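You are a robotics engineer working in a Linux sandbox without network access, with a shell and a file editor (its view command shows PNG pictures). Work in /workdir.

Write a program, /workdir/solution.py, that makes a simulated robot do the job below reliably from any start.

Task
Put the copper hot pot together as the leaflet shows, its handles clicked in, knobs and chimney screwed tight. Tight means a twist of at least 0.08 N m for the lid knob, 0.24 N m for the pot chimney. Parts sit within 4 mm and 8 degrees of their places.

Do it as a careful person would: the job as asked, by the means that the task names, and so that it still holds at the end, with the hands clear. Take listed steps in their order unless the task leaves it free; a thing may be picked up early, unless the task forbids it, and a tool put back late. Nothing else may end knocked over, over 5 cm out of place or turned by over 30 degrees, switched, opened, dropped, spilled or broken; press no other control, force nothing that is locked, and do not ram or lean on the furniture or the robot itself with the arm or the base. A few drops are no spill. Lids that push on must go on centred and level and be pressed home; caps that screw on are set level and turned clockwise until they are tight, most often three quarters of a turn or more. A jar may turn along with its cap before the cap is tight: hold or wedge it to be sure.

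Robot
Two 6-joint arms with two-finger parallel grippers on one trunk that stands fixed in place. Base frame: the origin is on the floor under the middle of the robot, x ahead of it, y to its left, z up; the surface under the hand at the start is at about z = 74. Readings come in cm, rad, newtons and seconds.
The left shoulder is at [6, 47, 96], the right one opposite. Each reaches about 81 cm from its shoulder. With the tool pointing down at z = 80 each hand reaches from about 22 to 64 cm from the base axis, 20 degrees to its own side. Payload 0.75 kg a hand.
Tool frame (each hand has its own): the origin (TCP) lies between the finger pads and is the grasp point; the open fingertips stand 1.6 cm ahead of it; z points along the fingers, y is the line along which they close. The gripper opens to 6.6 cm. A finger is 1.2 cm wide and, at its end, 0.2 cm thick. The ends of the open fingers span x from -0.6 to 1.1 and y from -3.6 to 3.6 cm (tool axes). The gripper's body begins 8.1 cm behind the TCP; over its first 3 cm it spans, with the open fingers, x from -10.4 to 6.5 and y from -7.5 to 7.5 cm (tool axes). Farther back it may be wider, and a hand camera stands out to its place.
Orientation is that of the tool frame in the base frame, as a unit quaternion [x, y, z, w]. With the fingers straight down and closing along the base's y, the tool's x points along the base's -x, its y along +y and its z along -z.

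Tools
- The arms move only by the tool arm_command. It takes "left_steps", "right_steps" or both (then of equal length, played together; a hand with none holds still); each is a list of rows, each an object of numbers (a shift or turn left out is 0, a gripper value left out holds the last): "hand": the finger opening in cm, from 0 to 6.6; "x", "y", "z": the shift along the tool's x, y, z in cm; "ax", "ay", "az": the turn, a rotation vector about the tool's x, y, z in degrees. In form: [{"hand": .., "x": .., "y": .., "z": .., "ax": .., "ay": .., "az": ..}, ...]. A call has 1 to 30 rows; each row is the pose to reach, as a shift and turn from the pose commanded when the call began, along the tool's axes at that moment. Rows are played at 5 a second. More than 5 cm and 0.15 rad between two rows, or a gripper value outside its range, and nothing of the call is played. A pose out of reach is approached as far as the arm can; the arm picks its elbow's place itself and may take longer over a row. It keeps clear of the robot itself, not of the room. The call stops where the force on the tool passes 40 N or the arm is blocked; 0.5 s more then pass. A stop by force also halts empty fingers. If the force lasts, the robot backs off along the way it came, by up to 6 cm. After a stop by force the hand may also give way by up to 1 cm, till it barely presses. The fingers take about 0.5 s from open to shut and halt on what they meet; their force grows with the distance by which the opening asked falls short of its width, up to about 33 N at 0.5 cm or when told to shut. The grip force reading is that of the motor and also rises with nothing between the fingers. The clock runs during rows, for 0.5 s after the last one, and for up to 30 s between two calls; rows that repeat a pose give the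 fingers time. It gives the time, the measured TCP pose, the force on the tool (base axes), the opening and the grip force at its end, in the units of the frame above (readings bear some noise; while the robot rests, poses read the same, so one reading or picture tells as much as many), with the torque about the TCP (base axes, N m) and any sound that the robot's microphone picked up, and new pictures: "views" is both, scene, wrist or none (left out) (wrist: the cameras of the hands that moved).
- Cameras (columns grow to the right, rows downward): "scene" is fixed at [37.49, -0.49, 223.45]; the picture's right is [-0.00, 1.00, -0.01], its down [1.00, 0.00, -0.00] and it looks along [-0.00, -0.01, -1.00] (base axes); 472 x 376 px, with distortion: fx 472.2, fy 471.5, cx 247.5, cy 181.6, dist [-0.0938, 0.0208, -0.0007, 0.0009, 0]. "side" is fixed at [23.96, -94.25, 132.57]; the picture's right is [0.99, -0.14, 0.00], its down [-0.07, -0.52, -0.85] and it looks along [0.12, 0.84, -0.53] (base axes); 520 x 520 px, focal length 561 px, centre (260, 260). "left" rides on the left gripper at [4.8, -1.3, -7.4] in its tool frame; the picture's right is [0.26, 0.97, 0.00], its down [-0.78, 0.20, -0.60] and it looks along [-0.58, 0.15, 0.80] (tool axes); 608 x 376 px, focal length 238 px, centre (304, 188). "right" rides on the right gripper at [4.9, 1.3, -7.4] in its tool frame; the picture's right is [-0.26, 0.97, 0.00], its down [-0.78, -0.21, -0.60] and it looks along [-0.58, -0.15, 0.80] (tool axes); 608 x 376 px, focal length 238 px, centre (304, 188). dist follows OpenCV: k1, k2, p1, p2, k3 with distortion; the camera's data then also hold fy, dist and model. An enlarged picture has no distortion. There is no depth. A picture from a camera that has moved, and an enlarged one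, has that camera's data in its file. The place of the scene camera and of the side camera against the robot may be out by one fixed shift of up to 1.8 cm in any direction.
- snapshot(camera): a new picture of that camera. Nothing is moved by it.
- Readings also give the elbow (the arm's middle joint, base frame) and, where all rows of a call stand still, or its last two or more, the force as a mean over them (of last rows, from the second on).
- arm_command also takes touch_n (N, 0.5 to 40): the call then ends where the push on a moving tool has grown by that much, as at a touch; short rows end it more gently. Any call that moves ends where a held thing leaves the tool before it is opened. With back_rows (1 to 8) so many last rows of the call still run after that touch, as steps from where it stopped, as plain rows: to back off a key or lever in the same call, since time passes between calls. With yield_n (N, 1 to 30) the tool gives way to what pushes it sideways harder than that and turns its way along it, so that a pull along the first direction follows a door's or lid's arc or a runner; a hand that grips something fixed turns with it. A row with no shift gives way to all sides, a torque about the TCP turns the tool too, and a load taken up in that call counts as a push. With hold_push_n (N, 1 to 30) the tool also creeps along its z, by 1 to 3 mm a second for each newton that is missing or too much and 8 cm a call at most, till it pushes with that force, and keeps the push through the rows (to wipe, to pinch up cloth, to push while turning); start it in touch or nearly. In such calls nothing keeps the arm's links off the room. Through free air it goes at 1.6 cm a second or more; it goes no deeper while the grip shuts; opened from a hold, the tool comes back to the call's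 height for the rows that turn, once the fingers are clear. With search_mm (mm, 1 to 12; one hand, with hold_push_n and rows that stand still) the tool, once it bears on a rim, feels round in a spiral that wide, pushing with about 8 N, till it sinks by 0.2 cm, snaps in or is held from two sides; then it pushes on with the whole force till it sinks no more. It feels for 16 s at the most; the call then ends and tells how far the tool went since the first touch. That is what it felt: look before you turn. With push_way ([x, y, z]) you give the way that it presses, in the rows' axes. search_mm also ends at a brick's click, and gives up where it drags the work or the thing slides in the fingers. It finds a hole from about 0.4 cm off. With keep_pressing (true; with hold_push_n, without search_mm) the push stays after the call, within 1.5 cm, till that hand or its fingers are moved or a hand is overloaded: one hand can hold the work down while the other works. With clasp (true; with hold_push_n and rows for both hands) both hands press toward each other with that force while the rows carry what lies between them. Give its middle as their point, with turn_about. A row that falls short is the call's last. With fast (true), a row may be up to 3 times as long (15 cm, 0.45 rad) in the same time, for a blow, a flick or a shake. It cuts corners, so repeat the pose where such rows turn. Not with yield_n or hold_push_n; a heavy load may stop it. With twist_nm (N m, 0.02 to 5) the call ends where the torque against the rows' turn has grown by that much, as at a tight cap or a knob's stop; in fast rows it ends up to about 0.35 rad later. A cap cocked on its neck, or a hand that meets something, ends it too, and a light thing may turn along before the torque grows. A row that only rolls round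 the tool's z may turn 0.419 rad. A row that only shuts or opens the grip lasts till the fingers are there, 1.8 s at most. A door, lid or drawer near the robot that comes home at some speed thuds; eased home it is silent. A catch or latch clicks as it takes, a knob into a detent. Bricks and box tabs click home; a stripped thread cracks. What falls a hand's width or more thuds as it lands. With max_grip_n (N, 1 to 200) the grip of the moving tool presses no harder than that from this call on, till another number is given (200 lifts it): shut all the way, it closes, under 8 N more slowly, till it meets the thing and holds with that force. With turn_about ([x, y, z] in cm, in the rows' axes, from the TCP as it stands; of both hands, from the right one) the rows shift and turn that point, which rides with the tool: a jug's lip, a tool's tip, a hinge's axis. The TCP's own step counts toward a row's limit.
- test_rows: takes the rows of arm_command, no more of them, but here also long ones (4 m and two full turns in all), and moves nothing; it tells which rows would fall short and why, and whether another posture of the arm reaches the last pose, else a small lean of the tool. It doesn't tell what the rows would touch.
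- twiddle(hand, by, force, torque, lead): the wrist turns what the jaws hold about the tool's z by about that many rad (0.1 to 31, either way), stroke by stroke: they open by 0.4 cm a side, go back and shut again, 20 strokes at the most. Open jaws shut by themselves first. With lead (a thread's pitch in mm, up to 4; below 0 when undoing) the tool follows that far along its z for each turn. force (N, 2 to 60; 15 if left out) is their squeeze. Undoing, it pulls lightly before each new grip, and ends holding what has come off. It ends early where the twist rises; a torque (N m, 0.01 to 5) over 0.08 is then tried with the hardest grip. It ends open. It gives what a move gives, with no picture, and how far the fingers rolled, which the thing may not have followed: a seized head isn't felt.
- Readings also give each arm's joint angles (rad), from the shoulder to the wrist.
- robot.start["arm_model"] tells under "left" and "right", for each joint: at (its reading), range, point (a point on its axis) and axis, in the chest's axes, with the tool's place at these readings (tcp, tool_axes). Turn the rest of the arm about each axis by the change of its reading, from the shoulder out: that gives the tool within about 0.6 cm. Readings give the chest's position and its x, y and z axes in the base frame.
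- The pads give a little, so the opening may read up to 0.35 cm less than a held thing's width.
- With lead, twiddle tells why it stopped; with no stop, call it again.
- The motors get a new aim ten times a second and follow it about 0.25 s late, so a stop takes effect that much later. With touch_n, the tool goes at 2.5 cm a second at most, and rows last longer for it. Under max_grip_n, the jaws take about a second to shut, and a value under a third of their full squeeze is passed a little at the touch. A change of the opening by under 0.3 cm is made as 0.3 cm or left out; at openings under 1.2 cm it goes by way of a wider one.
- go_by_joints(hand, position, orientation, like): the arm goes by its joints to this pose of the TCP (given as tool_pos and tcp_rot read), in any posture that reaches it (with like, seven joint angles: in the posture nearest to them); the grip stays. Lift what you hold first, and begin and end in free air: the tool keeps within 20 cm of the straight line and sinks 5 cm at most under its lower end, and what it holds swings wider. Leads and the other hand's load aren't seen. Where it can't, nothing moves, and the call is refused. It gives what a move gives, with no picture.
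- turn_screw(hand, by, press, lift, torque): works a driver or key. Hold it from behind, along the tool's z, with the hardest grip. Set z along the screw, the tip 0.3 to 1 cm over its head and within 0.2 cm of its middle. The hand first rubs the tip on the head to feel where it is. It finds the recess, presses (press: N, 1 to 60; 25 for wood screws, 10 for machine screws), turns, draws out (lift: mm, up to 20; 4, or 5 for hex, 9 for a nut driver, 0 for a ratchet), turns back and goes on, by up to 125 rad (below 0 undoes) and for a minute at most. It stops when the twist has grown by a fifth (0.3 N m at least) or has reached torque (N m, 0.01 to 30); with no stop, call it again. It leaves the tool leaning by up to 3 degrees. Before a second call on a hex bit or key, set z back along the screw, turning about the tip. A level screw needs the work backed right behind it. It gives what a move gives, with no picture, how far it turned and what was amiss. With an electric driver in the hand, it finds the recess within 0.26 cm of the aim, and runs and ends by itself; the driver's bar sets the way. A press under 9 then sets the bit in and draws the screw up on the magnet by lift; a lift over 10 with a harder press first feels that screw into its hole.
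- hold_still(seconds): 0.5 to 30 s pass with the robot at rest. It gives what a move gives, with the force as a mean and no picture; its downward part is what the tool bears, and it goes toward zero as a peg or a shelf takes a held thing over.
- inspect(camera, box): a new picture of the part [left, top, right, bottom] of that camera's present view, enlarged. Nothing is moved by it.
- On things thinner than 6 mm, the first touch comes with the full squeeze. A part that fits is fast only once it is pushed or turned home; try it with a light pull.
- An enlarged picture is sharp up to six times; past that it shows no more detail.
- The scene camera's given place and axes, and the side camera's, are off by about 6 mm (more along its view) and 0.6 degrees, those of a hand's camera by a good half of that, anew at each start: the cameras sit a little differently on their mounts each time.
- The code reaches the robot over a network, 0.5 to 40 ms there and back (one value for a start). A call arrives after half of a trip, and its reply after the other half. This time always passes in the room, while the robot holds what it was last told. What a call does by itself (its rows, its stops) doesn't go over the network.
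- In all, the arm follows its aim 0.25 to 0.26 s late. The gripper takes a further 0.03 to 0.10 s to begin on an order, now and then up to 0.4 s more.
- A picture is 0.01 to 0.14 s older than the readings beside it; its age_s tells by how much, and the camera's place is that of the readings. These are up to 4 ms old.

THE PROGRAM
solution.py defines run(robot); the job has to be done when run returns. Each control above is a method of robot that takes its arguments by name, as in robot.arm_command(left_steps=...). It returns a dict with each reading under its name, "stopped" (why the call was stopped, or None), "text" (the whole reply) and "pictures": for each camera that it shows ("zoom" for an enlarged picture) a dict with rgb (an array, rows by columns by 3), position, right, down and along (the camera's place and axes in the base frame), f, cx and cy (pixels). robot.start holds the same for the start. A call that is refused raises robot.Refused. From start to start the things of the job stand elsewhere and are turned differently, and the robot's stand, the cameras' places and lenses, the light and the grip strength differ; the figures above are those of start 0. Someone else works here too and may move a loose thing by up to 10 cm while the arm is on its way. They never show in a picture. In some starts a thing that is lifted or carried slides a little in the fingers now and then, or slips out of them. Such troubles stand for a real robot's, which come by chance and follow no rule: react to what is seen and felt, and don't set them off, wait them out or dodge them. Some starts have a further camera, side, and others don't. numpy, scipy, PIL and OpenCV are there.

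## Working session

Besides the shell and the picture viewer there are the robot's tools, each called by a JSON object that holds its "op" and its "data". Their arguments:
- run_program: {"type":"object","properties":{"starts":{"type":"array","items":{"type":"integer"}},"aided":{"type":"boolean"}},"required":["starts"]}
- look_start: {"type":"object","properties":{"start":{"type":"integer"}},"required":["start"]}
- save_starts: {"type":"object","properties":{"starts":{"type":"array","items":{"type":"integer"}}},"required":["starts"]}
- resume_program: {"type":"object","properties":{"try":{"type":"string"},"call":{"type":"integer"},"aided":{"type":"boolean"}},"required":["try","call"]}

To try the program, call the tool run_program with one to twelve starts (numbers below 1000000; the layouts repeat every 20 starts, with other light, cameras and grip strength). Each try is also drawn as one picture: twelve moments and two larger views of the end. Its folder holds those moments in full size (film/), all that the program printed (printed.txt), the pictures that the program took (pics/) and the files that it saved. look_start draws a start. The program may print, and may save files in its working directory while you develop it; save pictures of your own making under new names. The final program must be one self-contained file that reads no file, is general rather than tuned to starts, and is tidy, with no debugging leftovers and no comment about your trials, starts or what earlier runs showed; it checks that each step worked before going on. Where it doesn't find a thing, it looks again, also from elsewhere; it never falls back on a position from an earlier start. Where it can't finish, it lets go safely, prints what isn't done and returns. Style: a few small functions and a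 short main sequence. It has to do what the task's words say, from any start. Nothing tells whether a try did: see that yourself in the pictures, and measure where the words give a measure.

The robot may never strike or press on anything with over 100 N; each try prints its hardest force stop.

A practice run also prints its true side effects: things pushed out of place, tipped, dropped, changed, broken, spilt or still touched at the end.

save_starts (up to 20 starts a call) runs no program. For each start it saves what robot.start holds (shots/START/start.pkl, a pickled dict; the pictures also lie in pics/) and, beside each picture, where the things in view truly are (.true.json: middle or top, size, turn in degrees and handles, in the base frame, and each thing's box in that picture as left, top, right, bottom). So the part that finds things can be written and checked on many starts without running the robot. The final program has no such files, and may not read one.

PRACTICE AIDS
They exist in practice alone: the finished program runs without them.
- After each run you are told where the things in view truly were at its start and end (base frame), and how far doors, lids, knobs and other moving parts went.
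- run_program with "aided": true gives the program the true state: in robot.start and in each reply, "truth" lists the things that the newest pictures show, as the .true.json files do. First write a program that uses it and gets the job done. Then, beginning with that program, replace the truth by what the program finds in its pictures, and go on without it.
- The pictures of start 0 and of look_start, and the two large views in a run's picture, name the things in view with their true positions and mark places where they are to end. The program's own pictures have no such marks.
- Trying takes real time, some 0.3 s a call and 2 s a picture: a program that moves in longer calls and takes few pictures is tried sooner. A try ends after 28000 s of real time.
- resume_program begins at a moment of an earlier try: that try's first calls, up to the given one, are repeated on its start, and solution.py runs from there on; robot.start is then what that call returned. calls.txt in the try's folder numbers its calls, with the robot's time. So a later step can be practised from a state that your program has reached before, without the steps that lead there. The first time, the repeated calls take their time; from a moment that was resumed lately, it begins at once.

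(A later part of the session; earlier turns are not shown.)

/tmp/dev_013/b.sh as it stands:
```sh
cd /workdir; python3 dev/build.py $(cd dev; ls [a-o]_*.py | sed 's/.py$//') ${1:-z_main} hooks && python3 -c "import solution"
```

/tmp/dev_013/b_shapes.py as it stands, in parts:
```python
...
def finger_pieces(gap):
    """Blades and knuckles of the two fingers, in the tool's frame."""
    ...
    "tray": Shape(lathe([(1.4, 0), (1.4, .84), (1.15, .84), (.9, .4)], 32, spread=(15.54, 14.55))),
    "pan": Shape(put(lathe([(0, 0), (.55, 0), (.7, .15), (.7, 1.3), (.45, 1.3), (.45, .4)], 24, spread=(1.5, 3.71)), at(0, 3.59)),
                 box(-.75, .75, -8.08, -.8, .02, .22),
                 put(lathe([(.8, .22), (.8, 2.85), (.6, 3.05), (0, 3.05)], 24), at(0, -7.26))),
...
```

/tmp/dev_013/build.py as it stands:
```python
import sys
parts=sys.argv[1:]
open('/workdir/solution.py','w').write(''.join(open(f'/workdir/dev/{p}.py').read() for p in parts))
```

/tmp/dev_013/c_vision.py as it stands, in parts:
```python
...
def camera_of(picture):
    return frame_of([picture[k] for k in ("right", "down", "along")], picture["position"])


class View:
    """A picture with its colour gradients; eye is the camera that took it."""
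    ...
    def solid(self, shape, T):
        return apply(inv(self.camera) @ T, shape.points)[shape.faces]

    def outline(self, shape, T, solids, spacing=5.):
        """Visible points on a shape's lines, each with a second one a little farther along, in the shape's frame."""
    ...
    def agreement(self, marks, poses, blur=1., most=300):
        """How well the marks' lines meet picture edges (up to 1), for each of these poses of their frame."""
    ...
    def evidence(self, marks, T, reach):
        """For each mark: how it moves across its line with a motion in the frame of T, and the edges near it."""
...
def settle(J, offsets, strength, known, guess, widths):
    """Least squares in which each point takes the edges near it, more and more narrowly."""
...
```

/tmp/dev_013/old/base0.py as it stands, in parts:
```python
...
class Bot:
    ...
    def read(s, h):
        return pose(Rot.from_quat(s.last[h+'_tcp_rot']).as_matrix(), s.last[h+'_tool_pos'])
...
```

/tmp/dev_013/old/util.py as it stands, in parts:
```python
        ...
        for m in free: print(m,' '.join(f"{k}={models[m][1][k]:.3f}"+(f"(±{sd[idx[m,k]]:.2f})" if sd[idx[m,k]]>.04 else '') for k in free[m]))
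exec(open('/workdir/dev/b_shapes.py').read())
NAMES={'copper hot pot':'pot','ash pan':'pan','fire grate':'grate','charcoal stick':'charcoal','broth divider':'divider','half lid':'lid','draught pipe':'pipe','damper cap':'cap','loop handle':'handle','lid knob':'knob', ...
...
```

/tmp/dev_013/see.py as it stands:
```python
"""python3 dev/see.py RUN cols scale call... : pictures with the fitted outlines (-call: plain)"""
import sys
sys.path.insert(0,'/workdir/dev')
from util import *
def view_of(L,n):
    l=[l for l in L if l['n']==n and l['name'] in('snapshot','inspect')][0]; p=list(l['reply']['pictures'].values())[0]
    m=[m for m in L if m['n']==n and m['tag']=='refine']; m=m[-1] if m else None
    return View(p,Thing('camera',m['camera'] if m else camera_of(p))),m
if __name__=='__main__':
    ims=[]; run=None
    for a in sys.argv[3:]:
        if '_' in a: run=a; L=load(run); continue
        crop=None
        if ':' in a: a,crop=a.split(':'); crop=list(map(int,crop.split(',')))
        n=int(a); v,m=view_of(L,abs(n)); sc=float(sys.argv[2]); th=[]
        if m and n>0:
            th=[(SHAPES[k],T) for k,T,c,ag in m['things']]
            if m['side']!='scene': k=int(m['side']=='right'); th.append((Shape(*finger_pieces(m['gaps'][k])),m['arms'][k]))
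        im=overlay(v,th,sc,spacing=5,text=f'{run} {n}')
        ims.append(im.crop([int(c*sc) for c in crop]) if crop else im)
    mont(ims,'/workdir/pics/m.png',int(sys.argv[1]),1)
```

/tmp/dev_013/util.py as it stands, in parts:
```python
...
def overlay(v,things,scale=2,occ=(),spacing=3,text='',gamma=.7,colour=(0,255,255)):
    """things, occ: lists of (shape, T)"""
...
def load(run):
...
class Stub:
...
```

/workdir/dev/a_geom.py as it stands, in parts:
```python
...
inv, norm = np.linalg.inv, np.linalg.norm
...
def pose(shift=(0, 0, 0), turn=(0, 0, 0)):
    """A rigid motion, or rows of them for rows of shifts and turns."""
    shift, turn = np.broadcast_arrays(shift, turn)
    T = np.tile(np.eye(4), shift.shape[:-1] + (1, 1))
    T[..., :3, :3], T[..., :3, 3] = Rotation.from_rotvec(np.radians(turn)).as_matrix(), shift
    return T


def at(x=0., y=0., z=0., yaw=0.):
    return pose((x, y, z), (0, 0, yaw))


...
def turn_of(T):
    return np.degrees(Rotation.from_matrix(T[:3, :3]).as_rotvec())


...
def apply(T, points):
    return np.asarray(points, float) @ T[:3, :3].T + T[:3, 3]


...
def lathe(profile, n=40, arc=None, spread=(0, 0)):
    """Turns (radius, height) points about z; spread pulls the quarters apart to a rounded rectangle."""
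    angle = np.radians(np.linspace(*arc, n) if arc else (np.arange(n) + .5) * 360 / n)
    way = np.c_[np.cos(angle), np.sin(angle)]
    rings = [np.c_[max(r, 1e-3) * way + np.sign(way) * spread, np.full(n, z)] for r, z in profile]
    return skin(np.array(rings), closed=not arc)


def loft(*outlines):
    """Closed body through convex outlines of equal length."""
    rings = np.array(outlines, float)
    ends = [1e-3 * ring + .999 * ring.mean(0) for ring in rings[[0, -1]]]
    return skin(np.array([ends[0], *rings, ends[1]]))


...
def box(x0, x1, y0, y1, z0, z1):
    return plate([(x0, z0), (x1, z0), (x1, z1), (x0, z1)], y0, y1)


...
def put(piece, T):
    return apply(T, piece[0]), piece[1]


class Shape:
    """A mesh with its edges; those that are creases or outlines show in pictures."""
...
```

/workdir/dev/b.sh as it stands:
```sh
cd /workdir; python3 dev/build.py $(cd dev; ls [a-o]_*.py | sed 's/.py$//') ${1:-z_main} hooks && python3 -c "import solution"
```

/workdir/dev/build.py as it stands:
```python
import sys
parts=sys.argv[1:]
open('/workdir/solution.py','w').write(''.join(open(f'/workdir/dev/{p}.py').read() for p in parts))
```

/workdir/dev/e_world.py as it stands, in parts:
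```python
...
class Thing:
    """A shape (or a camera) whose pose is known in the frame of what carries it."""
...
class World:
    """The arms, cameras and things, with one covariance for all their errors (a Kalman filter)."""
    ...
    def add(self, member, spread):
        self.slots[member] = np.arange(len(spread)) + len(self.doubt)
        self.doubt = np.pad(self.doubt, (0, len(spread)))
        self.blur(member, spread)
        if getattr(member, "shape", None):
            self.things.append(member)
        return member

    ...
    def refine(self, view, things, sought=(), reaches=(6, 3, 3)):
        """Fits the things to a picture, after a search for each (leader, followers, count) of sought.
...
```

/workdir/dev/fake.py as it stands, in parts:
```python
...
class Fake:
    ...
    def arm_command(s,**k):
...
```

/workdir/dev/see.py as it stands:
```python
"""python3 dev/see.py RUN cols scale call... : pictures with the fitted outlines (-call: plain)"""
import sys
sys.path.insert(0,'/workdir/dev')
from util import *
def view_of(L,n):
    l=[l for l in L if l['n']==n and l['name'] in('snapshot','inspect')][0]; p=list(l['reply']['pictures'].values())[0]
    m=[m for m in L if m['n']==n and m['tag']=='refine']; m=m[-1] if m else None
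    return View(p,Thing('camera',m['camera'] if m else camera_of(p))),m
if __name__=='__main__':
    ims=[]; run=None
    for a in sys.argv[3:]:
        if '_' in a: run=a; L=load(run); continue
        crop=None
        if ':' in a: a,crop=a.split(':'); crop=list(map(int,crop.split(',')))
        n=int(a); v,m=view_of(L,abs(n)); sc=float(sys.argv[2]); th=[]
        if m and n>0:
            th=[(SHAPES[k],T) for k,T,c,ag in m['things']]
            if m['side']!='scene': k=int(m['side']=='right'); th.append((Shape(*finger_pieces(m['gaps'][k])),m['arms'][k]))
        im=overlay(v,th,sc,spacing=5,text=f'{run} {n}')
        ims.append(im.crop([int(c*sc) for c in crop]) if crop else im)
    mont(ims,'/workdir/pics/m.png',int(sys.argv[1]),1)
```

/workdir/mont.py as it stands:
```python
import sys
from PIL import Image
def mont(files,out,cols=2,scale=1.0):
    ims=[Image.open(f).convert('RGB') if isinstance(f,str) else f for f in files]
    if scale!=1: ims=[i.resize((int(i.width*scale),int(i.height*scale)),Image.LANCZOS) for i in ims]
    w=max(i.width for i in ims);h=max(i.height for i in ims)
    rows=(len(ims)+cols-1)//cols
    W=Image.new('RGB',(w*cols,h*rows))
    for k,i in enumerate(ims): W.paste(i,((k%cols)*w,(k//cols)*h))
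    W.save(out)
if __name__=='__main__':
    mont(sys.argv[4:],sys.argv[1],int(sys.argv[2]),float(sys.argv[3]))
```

View /workdir/pics/m.png

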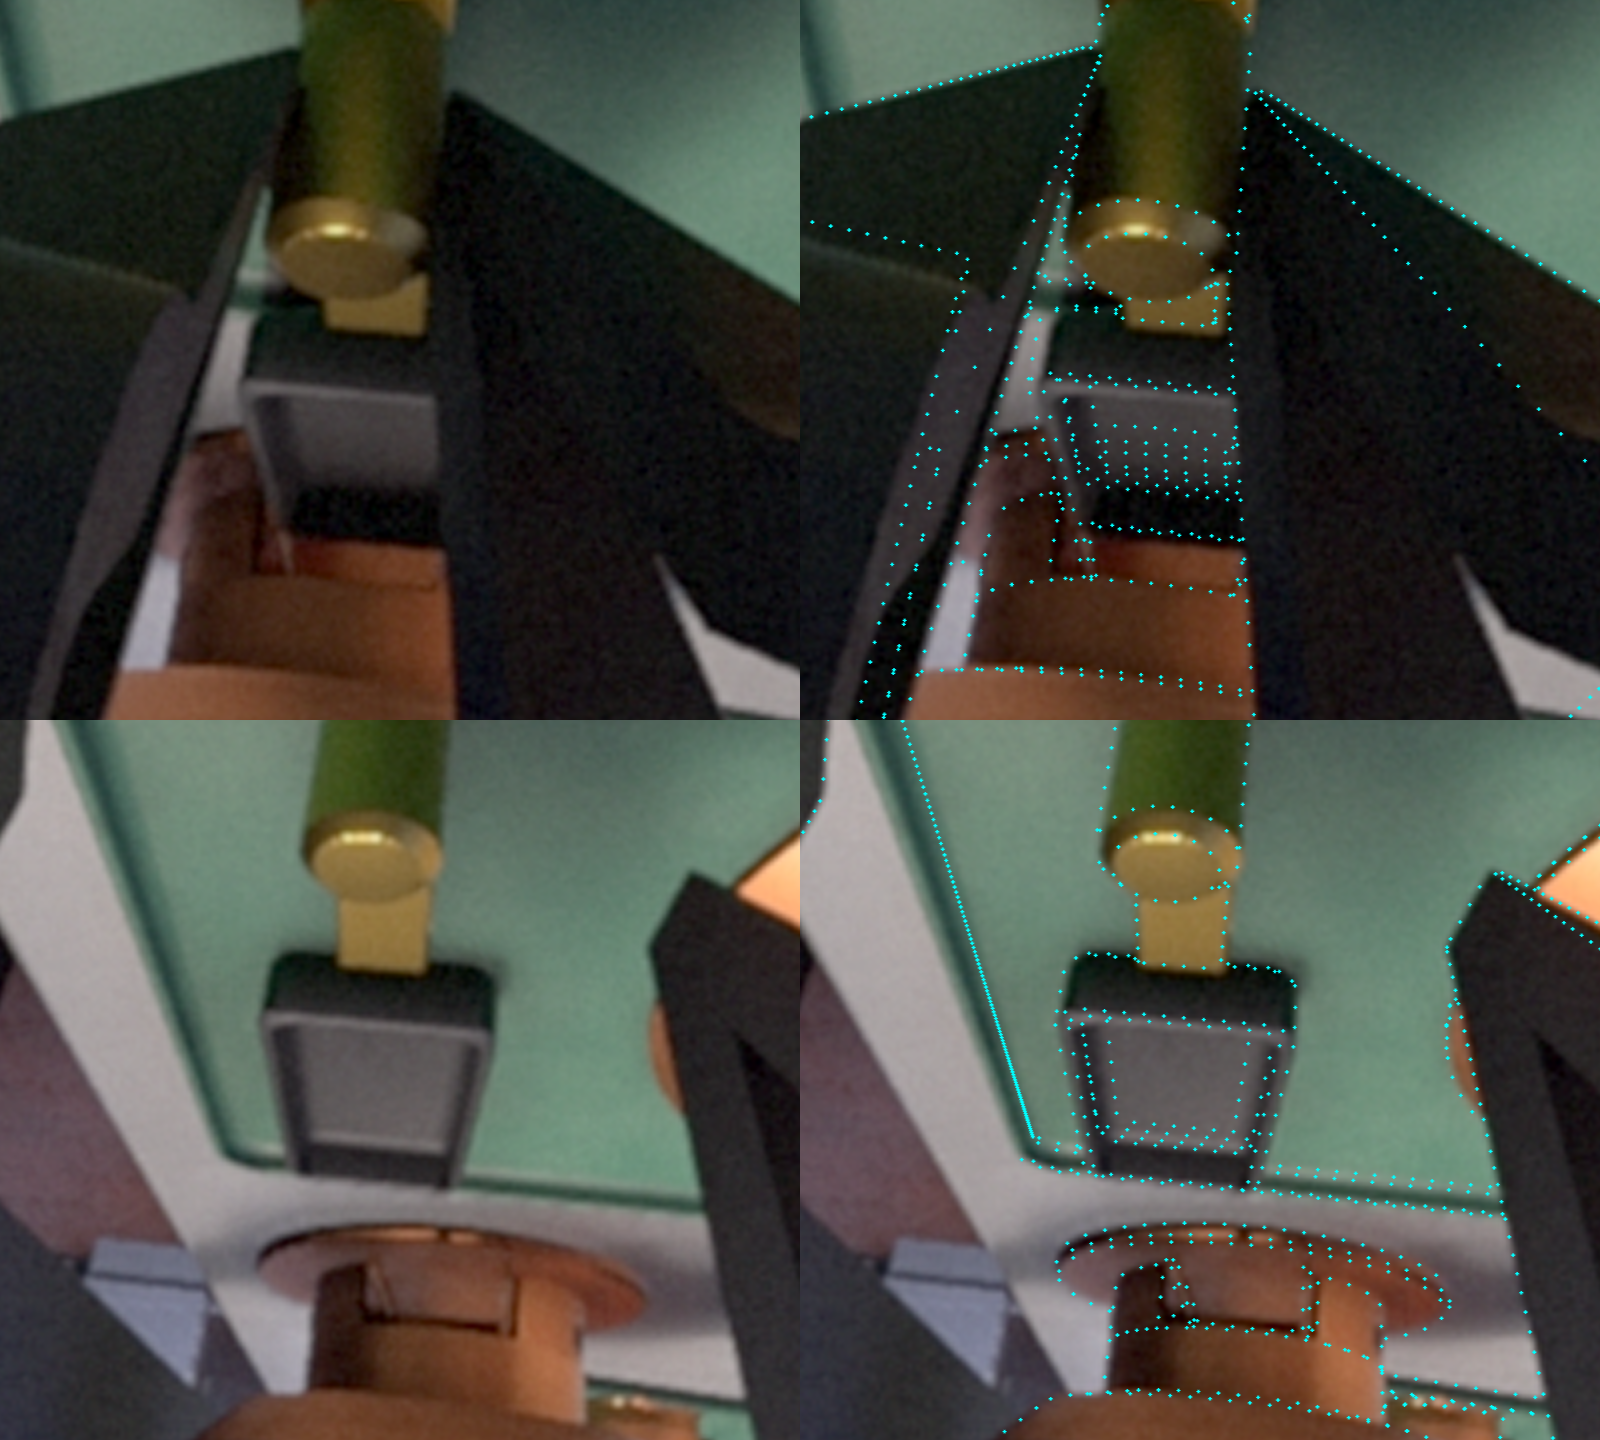

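```bash
cd /workdir; cat > dev/p_zoom.py <<'E'


def run(robot):
    robot.hold_still(seconds=.5)
    robot.snapshot(camera="left")
    robot.inspect(camera="left", box=[230, 180, 392, 280])
    robot.inspect(camera="left", box=[250, 215, 351, 278])
    robot.arm_command(left_steps=[dict(hand=6.6)] * 4)
    robot.inspect(camera="left", box=[230, 180, 392, 280])
    robot.arm_command(left_steps=[dict(z=-2), dict(z=-4), dict(z=-4), dict(z=-4)])
    robot.inspect(camera="left", box=[230, 170, 392, 270])
    robot.inspect(camera="left", box=[170, 90, 460, 270])
E
bash dev/b.sh p_zoom; grep -n "" runs/014_start12/calls.txt | sed -n 66,72p | cut -c1-150
```

```text
66:66 115.7 s arm_command
67:67 116.8 s arm_command
68:68 116.8 s snapshot
69:69 118.6 s arm_command
70:70 119.9 s arm_command
71:71 121.5 s arm_command
72:72 121.5 s snapshot
```

{"op": "resume_program", "data": {"try": "014_start12", "call": 67, "aided": true}}

```text
start 12: the program ran to its end; ended at 122 s after 9 calls; force stops 0; side effects: none; picture: runs/015_start12/film.png
truly, at the start (base frame, cm): copper hot pot middle [44.5, -3.0, 81.2], turned -90.0 degrees; ash pan middle [27.5, 21.5, 76.0], turned 180.0 degrees; fire grate middle [33.8, -23.0, 78.5], turned -102.0 degrees; charcoal stick middle [32.0, -31.8, 78.1], turned -102.0 degrees; broth divider middle [27.5, -43.3, 76.9], turned -102.0 degrees; broth divider middle [31.4, -44.1, 76.9], turned -102.0 degrees; broth divider middle [35.4, -44.9, 76.9], turned -102.0 degrees; broth divider middle [39.3, -45.7, 76.9], turned -102.0 degrees; half lid middle [37.5, 22.5, 75.9], turned -90.0 degrees; half lid middle [50.3, 22.5, 75.9], turned -90.0 degrees; draught pipe middle [54.6, -28.3, 76.9], turned -102.0 degrees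; damper cap middle [49.7, -37.5, 76.1], turned -102.0 degrees; loop handle middle [42.0, 39.5, 77.3], turned -90.0 degrees; loop handle middle [51.0, 39.5, 77.3], turned -90.0 degrees; lid knob middle [27.0, 39.5, 75.7], turned -90.0 degrees; lid knob middle [33.0, 39.5, 75.7], turned -90.0 degrees
truly, at the end (base frame, cm): copper hot pot middle [30.5, -3.0, 81.2], turned -173.0 degrees; ash pan middle [28.8, 11.3, 76.7], turned -172.0 degrees; fire grate middle [33.8, -23.0, 78.5], turned -102.0 degrees; charcoal stick middle [32.0, -31.8, 78.1], turned -102.0 degrees; broth divider middle [27.5, -43.3, 76.9], turned -102.0 degrees; broth divider middle [31.4, -44.1, 76.9], turned -102.0 degrees; broth divider middle [35.4, -44.9, 76.9], turned -102.0 degrees; broth divider middle [39.3, -45.7, 76.9], turned -102.0 degrees; half lid middle [37.5, 22.5, 75.9], turned -90.0 degrees; half lid middle [50.3, 22.5, 75.9], turned -90.0 degrees; draught pipe middle [54.6, -28.3, 76.9], turned -102.0 degrees; damper cap middle [49.7, -37.5, 76.1], turned -102.0 degrees; loop handle middle [42.0, 39.5, 77.3], turned -90.0 degrees; loop handle middle [51.0, 39.5, 77.3], turned -90.0 degrees; lid knob middle [27.0, 39.5, 75.7], turned -90.0 degrees; lid knob middle [33.0, 39.5, 75.7], turned -90.0 degrees
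```

```bash
cd /workdir; ls runs/015_start12/pics | head -30; python3 - <<'E'
import sys
sys.path.insert(0,'dev')
from util import *
L=load('015_start12')
ims=[]
for l in L[1:]:
    for c,p in (l.get('reply',{}).get('pictures') or {}).items():
        print(l['n'],c,p['rgb'].shape,p['f'],p['cx'],p['cy'],np.round(p['position'],3),np.round(p['along'],4))
        if c=='zoom': ims.append(Image.fromarray((255*(p['rgb']/255.)**.7).astype(np.uint8)))
mont([ims[0],ims[1],ims[2],ims[3]],'/workdir/pics/m.png',2,1)
E
```

```text
084_left.json
084_left.png
085_zoom.json
085_zoom.png
086_zoom.json
086_zoom.png
088_zoom.json
088_zoom.png
090_zoom.json
090_zoom.png
091_zoom.json
091_zoom.png
2 left (376, 608, 3) 237.5 304.0 188.0 [28.07 26.57 83.52] [ 0.01 -0.85 -0.52]
3 zoom (376, 608, 3) 891.5 277.7 30.4 [28.07 26.57 83.52] [ 0.01 -0.85 -0.52]
4 zoom (376, 608, 3) 1417.7 324.9 -161.1 [28.07 26.57 83.52] [ 0.01 -0.85 -0.52]
6 zoom (376, 608, 3) 891.5 277.7 30.4 [28.09 26.56 83.53] [ 0.01 -0.85 -0.52]
8 zoom (376, 608, 3) 891.5 277.7 67.9 [28.46 27.98 86.98] [ 0.   -0.85 -0.52]
9 zoom (376, 608, 3) 496.2 281.0 204.7 [28.46 27.98 86.98] [ 0.   -0.85 -0.52]
```

View /workdir/pics/m.png

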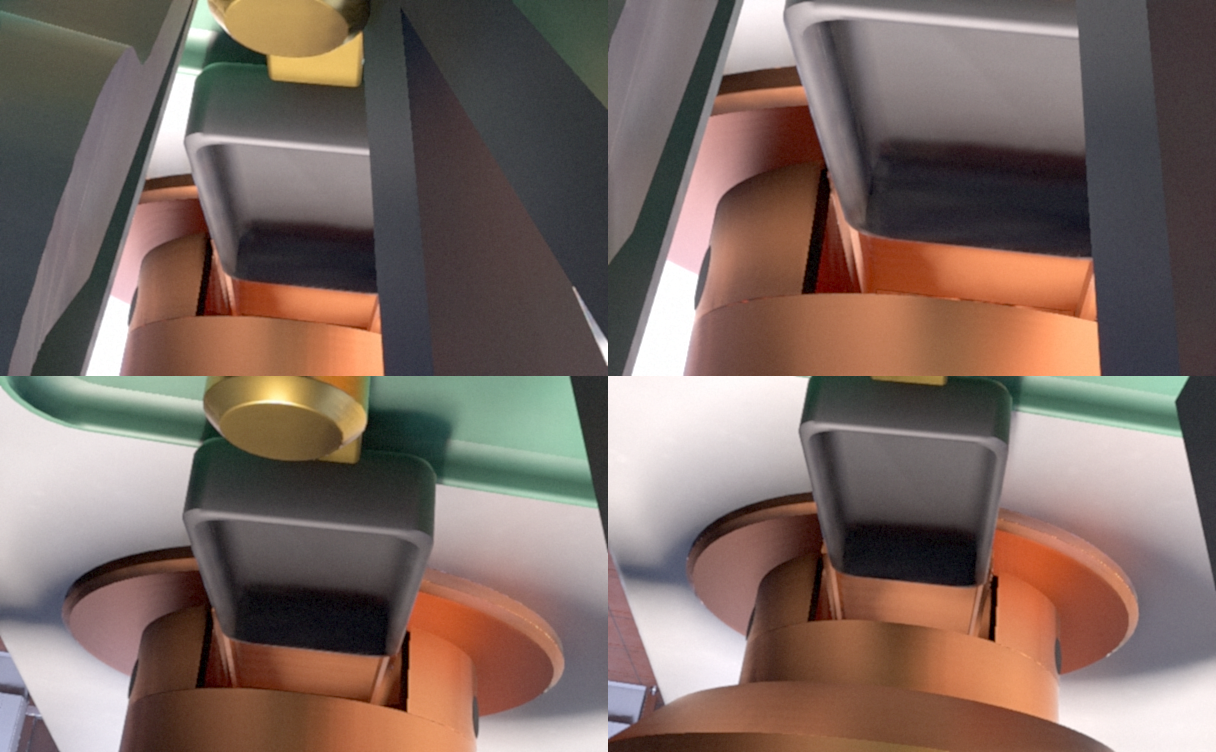

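```bash
cd /workdir
python3 - <<'E'
import re
s=open('dev/b_shapes.py').read()
s=s.replace('''at(0, 3.59)),
                 box(-.75, .75, -8.08, -.8, .02, .22),''','''at(0, 3.59)),
                 box(-1.9, 1.9, -.5, 7.7, .01, .2), box(-.75, .75, -8.08, -.8, .02, .22),''')
open('dev/b_shapes.py','w').write(s)
E
cat > dev/t7.py <<'E'
import sys
sys.path.insert(0,'/workdir/dev')
from util import *
mark=lambda *a,**k:None
import util; util.mark=mark
def mini(run,n,kinds):
    L=load(run); w=World(Stub(L[0]['reply'])); m=[m for m in L if m['n']==n and m['tag']=='refine'][-1]
    eye=w.add(Thing('camera',m['camera']),[1e-3]*6)
    th={k:w.add(Thing(k,T),[.3,.3,.3,1.5,1.5,1.5]) for k,T,c,ag in m['things'] if k in kinds}
    k=int(m['side']=='right'); f=Thing('fingers',m['arms'][k]); f.shape=Shape(*finger_pieces(m['gaps'][k])); 
    return w,eye,th,f
if __name__=='__main__':
    Z=load('015_start12'); P={l['n']:list(l['reply']['pictures'].values())[0] for l in Z[1:] if l.get('reply',{}).get('pictures')}
    ims=[]
    for n in (3,6):
        w,eye,th,f=mini('014_start12',68,('pot','pan'))
        if n==3: w.add(f,[1e-3]*6)
        v=View(P[n],eye); pot,pan=th['pot'],th['pan']
        rel=lambda: (apply(inv(pot.pose)@pan.pose,(0,8,0)),turn_of(inv(pot.pose)@pan.pose))
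        print(rel())
        for r in ((12,8,4),(6,3,3)): print(w.refine(v,[pot,pan],[(pan,[pan],1500)] if r[0]>6 else (),r).values(),rel())
        ims.append(overlay(v,[(t.shape,t.pose) for t in w.things],2.2,spacing=7).crop((100,0,1338,827)))
    mont(ims,'/workdir/pics/m.png',1,1)
E
python3 dev/t7.py
```

```text
(array([ 0.13, -6.73,  0.81]), array([-2.59, -0.23, -0.18]))
dict_values([np.float32(0.61357874), np.float32(0.5681388)]) (array([-0.17, -6.71,  1.22]), array([-1.37, -0.24,  2.13]))
dict_values([np.float32(0.6127248), np.float32(0.5052447)]) (array([-0.16, -6.71,  1.22]), array([-1.38, -0.25,  2.17]))
(array([ 0.13, -6.73,  0.81]), array([-2.59, -0.23, -0.18]))
dict_values([np.float32(0.6193635), np.float32(0.5464209)]) (array([-0.15, -6.51,  0.89]), array([-2.74,  0.43,  0.79]))
dict_values([np.float32(0.61644155), np.float32(0.5347034)]) (array([-0.15, -6.5 ,  0.88]), array([-2.69,  0.43,  0.74]))
```

View /workdir/pics/m.png

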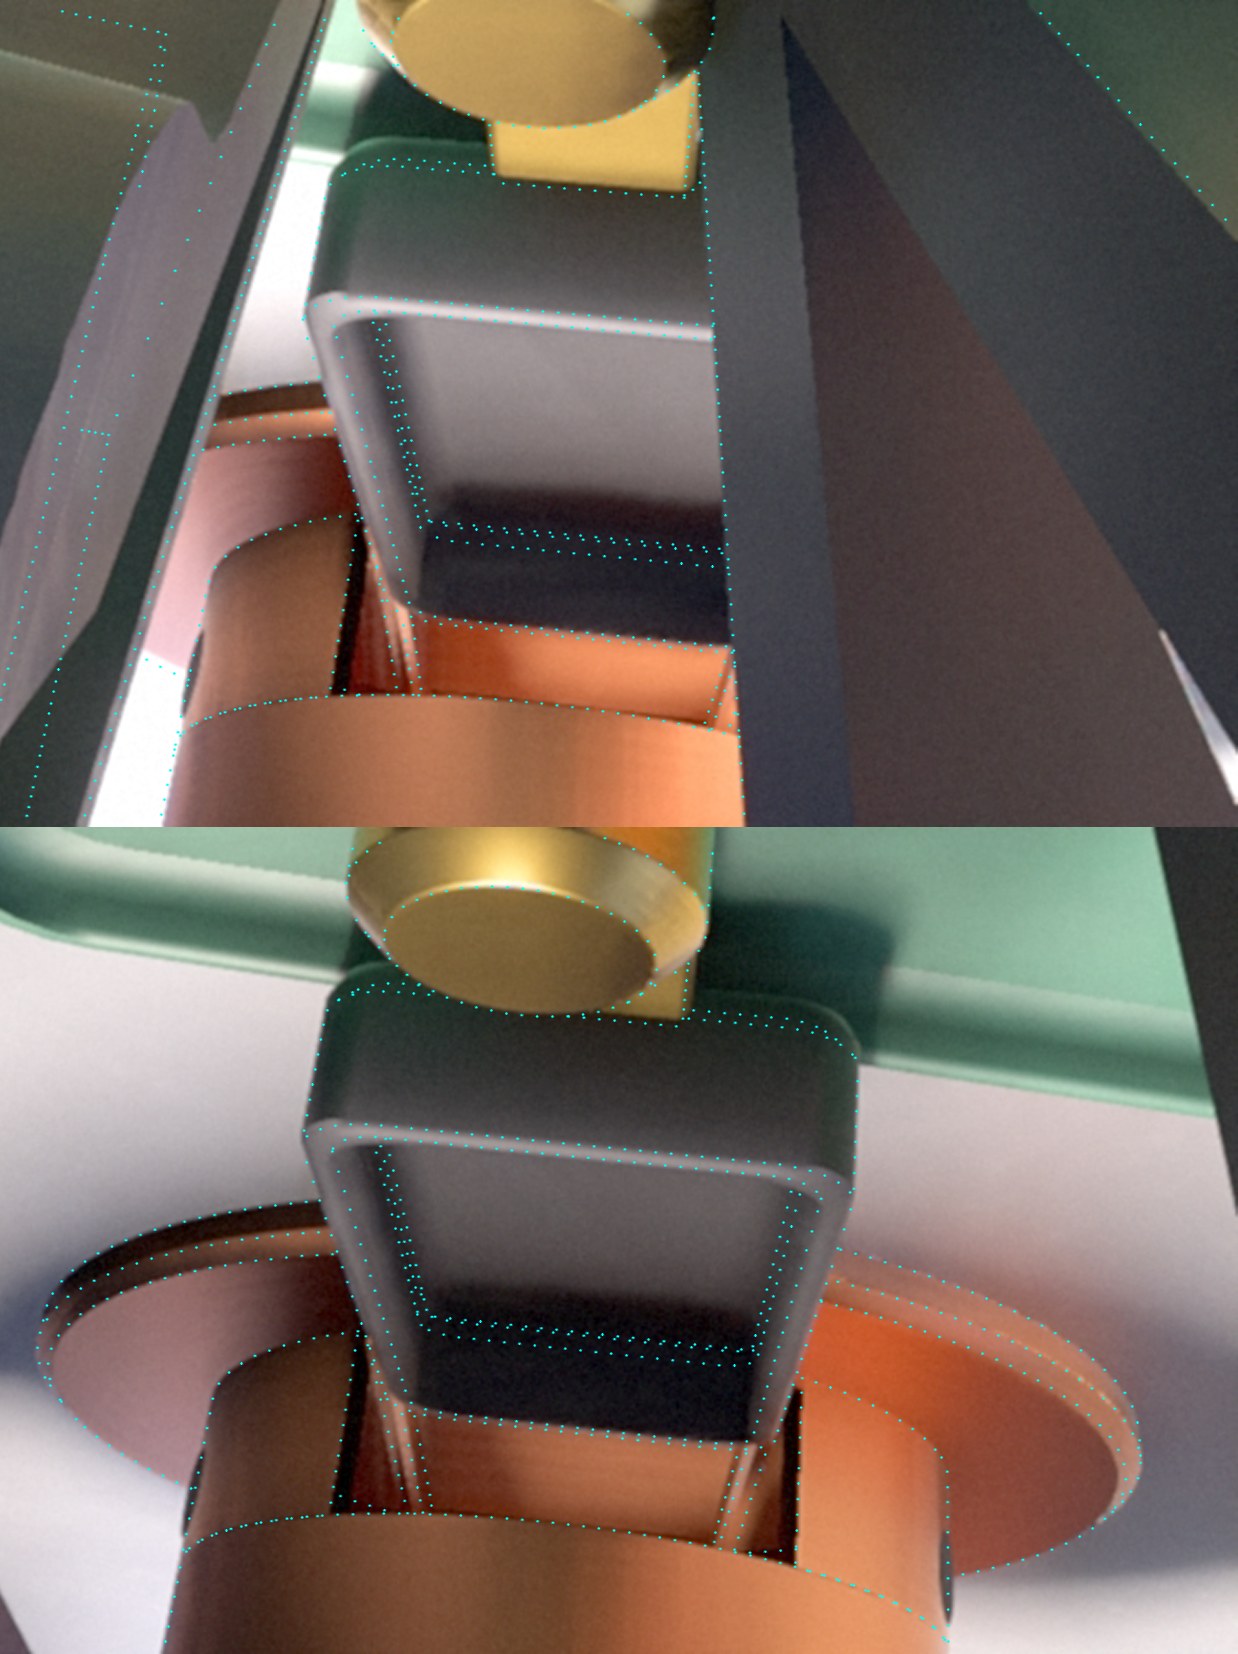

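```bash
cd /workdir; cat > dev/fitp.py <<'E'
"""Fit of shape parameters to pictures. items: list of (View, T guess, occluder solids list[(shape,T)], pose group id)"""
import sys
sys.path.insert(0,'/workdir/dev')
from util import *
def fit(make,p0,sd,items,pose_sd=(.3,.3,.3,2,2,2),reaches=(12,8,6,4,3,3,3)):
    names=list(p0); p=np.array([p0[k] for k in names],float); P0=p.copy(); sd=np.array([sd.get(k,sd['*']) for k in names])
    Ts=[it[1].copy() for it in items]; groups=sorted({it[3] for it in items}); tot=np.zeros(len(p)+6*len(groups))
    mk=lambda p:make(**dict(zip(names,p)))
    for reach in reaches:
        sh=mk(p); D=np.array([(mk(p+1e-3*e).points-sh.points)/1e-3 for e in np.eye(len(p))]); Js,O,S=[],[],[]
        for (v,_,occ,g),T in zip(items,Ts):
            m=v.outline(sh,T,[v.solid(sh,T)]+[v.solid(*o) for o in occ],5.)
            E=sh.points[sh.edges]; a=E[:,0]; d=E[:,1]-a
            t=np.clip(((m[:,0,None]-a)*d).sum(2)/((d*d).sum(1)+1e-12),0,1); k=norm(a+t[...,None]*d-m[:,0,None],axis=2).argmin(1); t=t[np.arange(len(k)),k]
            dm=D[:,sh.edges[k,0]]*(1-t)[:,None]+D[:,sh.edges[k,1]]*t[:,None]
            J,o,s=v.evidence(m,T,reach); F=np.zeros((len(m),len(tot))); F[:,:len(p)]=(dm*J[:,:3]).sum(2).T; i=len(p)+6*groups.index(g); F[:,i:i+6]=J
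            Js.append(F);O.append(o);S.append(s)
        known=np.diag(1/np.r_[sd,np.tile(pose_sd,len(groups))]**2)
        x,info=settle(np.vstack(Js),np.vstack(O),np.vstack(S),known,-tot,np.geomspace(reach/2,max(.7,reach/6),8)); tot+=x; p=p+x[:len(p)]
        for j,it in enumerate(items):
            i=len(p)+6*groups.index(it[3]); Ts[j]=Ts[j]@pose(x[i:i+3],x[i+3:i+6])
    err=np.sqrt(np.diag(inv(info)))
    print(' '.join(f'{k}={v:.2f}({e*100:.0f})' for k,v,e in zip(names,p,err)))
    sh=mk(p)
    print('agree',np.array([v.agreement(v.outline(sh,T,[v.solid(sh,T)]+[v.solid(*o) for o in occ],5.),T[None])[0] for (v,_,occ,g),T in zip(items,Ts)]))
    return sh,Ts
E
cat > /tmp/f1.py <<'E'
import sys
sys.path.insert(0,'/workdir/dev')
from t7 import *
from fitp import fit
def make(w,r,h,wall,back,nose,tw,tz,py,pr,ph,ch,cr,bev):
    return Shape(put(lathe([(0,0),(r-bev,0),(r,bev),(r,h),(r-wall,h)],24,spread=(w-r,(nose-back)/2-r)),at(0,(nose+back)/2)),
      box(-tw,tw,-8,back,0,tz),put(lathe([(pr,tz),(pr,ph-ch),(cr,ph),(0,ph)],24),at(0,py)))
Z=load('015_start12'); P={l['n']:list(l['reply']['pictures'].values())[0] for l in Z[1:] if l.get('reply',{}).get('pictures')}
items=[]
w,eye,th,f=mini('014_start12',68,('pot','pan')); pot,pan=th['pot'],th['pan']; C=eye.pose@inv(camera_of(P[2]))
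for n in (3,4,6,8,9):
    w,eye,th,f=mini('014_start12',68,('pot','pan')); pot,pan=th['pot'],th['pan']; eye.local=C@camera_of(P[n])
    if n<6: w.add(f,[1e-3]*6)
    else: pan.local=pot.pose@pose((0,0,0))@inv(pot.pose)@pan.pose
    v=View(P[n],eye)
    w.refine(v,[pot],[(pot,[pot],1500)],(12,6,3)); w.refine(v,[pan],[(pan,[pan],3000)],(12,6,3))
    T=inv(pot.pose)@pan.pose; eye.local=inv(pot.pose)@eye.pose
    items.append([v,T,[(pot.shape,np.eye(4))]+([(f.shape,inv(pot.pose)@f.pose)] if n<6 else []),int(n>=6)])
items[1][1]=items[0][1]; items[2][1]=items[4][1]=items[3][1]
for it in items: it[1]=it[1]@at(z=-.15)
L=load('014_start12')
from see import view_of
for n in (46,48):
    v,m=view_of(L,n); T=[T for k,T,c,a in m['things'] if k=='pan'][0]; items.append([v,T@at(z=-.1),[(Shape(*finger_pieces(6.6)),m['arms'][0])],n])
p0=dict(w=2.2,r=.5,h=1.5,wall=.22,back=-.8,nose=8,tw=.75,tz=.35,py=-7.2,pr=.8,ph=3.2,ch=.25,cr=.58,bev=.05)
sh,Ts=fit(make,p0,{'*':.2,'w':.01,'nose':.01,'ph':.03,'py':.03},items)
for T in (Ts[0],Ts[2]): print(apply(T,(0,8,0)),apply(T,(0,-8,0)),turn_of(T))
mont([overlay(items[k][0],[(sh,Ts[k])],1.6,items[k][2],spacing=7).crop((150,0,750,600)) for k in (0,2,3,4)],'/workdir/pics/m.png',2,1)
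E
python3 /tmp/f1.py
```

```text
w=2.20(1) r=0.33(1) h=1.53(1) wall=0.00(1) back=-0.69(2) nose=8.00(1) tw=0.81(1) tz=0.39(1) py=-7.17(2) pr=0.79(1) ph=3.25(2) ch=0.21(1) cr=0.60(1) bev=0.20(1)
agree [0.67 0.57 0.61 0.66 0.7  0.62 0.61]
[-0.1  -6.74  0.92] [  0.41 -22.73   1.34] [-1.53 -0.02  1.83]
[-0.2  -6.58  0.59] [  0.1  -22.56   1.44] [-3.03  0.71  1.05]
```

View /workdir/pics/m.png

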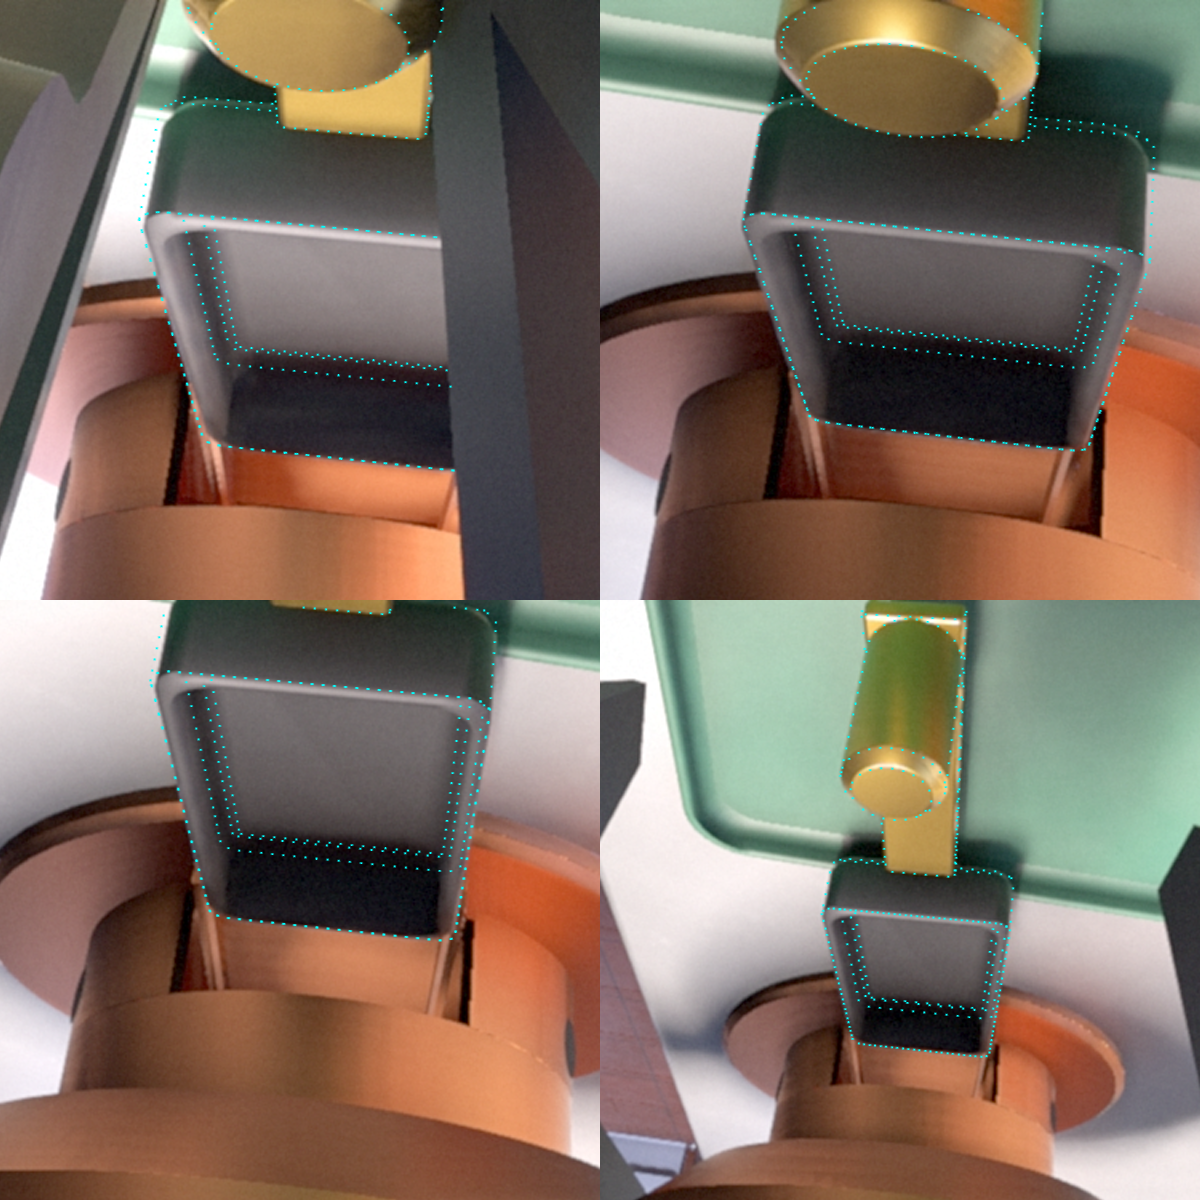

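```bash
cd /workdir; python3 - <<'E'
s=open('/tmp/f1.py').read()
a=s.index('def make'); b=s.index('Z=load')
s=s[:a]+'''def make(w,r,h,back,nose,tw,tz,py,pr,ph,ch,cr):
    ring=lambda z:lathe([(r,z),(r,z)],24,spread=(w-r,(nose-back)/2-r))[0][:24]+(0,(nose+back)/2,0)
    return Shape(loft(ring(0),ring(h)),box(-tw,tw,-8,back,0,tz),put(lathe([(pr,tz),(pr,ph-ch),(cr,ph),(0,ph)],24),at(0,py)))
'''+s[b:]
s=s.replace("p0=dict(w=2.2,r=.5,h=1.5,wall=.22,back=-.8,nose=8,tw=.75,tz=.35,py=-7.2,pr=.8,ph=3.2,ch=.25,cr=.58,bev=.05)","p0=dict(w=2.2,r=.55,h=1.45,back=-.65,nose=8,tw=.8,tz=.35,py=-7.15,pr=.8,ph=3.2,ch=.21,cr=.6)").replace("'py':.03},items)","'py':.03,'r':.05},items,reaches=(8,6,4,3,3,3))")
open('/tmp/f1.py','w').write(s)
E
python3 /tmp/f1.py
```

```text
w=2.20(1) r=0.55(4) h=1.43(1) back=-0.64(2) nose=8.00(1) tw=0.83(1) tz=0.29(2) py=-7.15(2) pr=0.81(1) ph=3.19(2) ch=0.21(1) cr=0.60(1)
agree [0.79 0.71 0.77 0.82 0.73 0.68 0.69]
[-0.25 -6.81  1.04] [  0.43 -22.79   1.44] [-1.43  0.1   2.45]
[-0.19 -6.54  0.68] [  0.12 -22.52   1.46] [-2.8   0.79  1.07]
```

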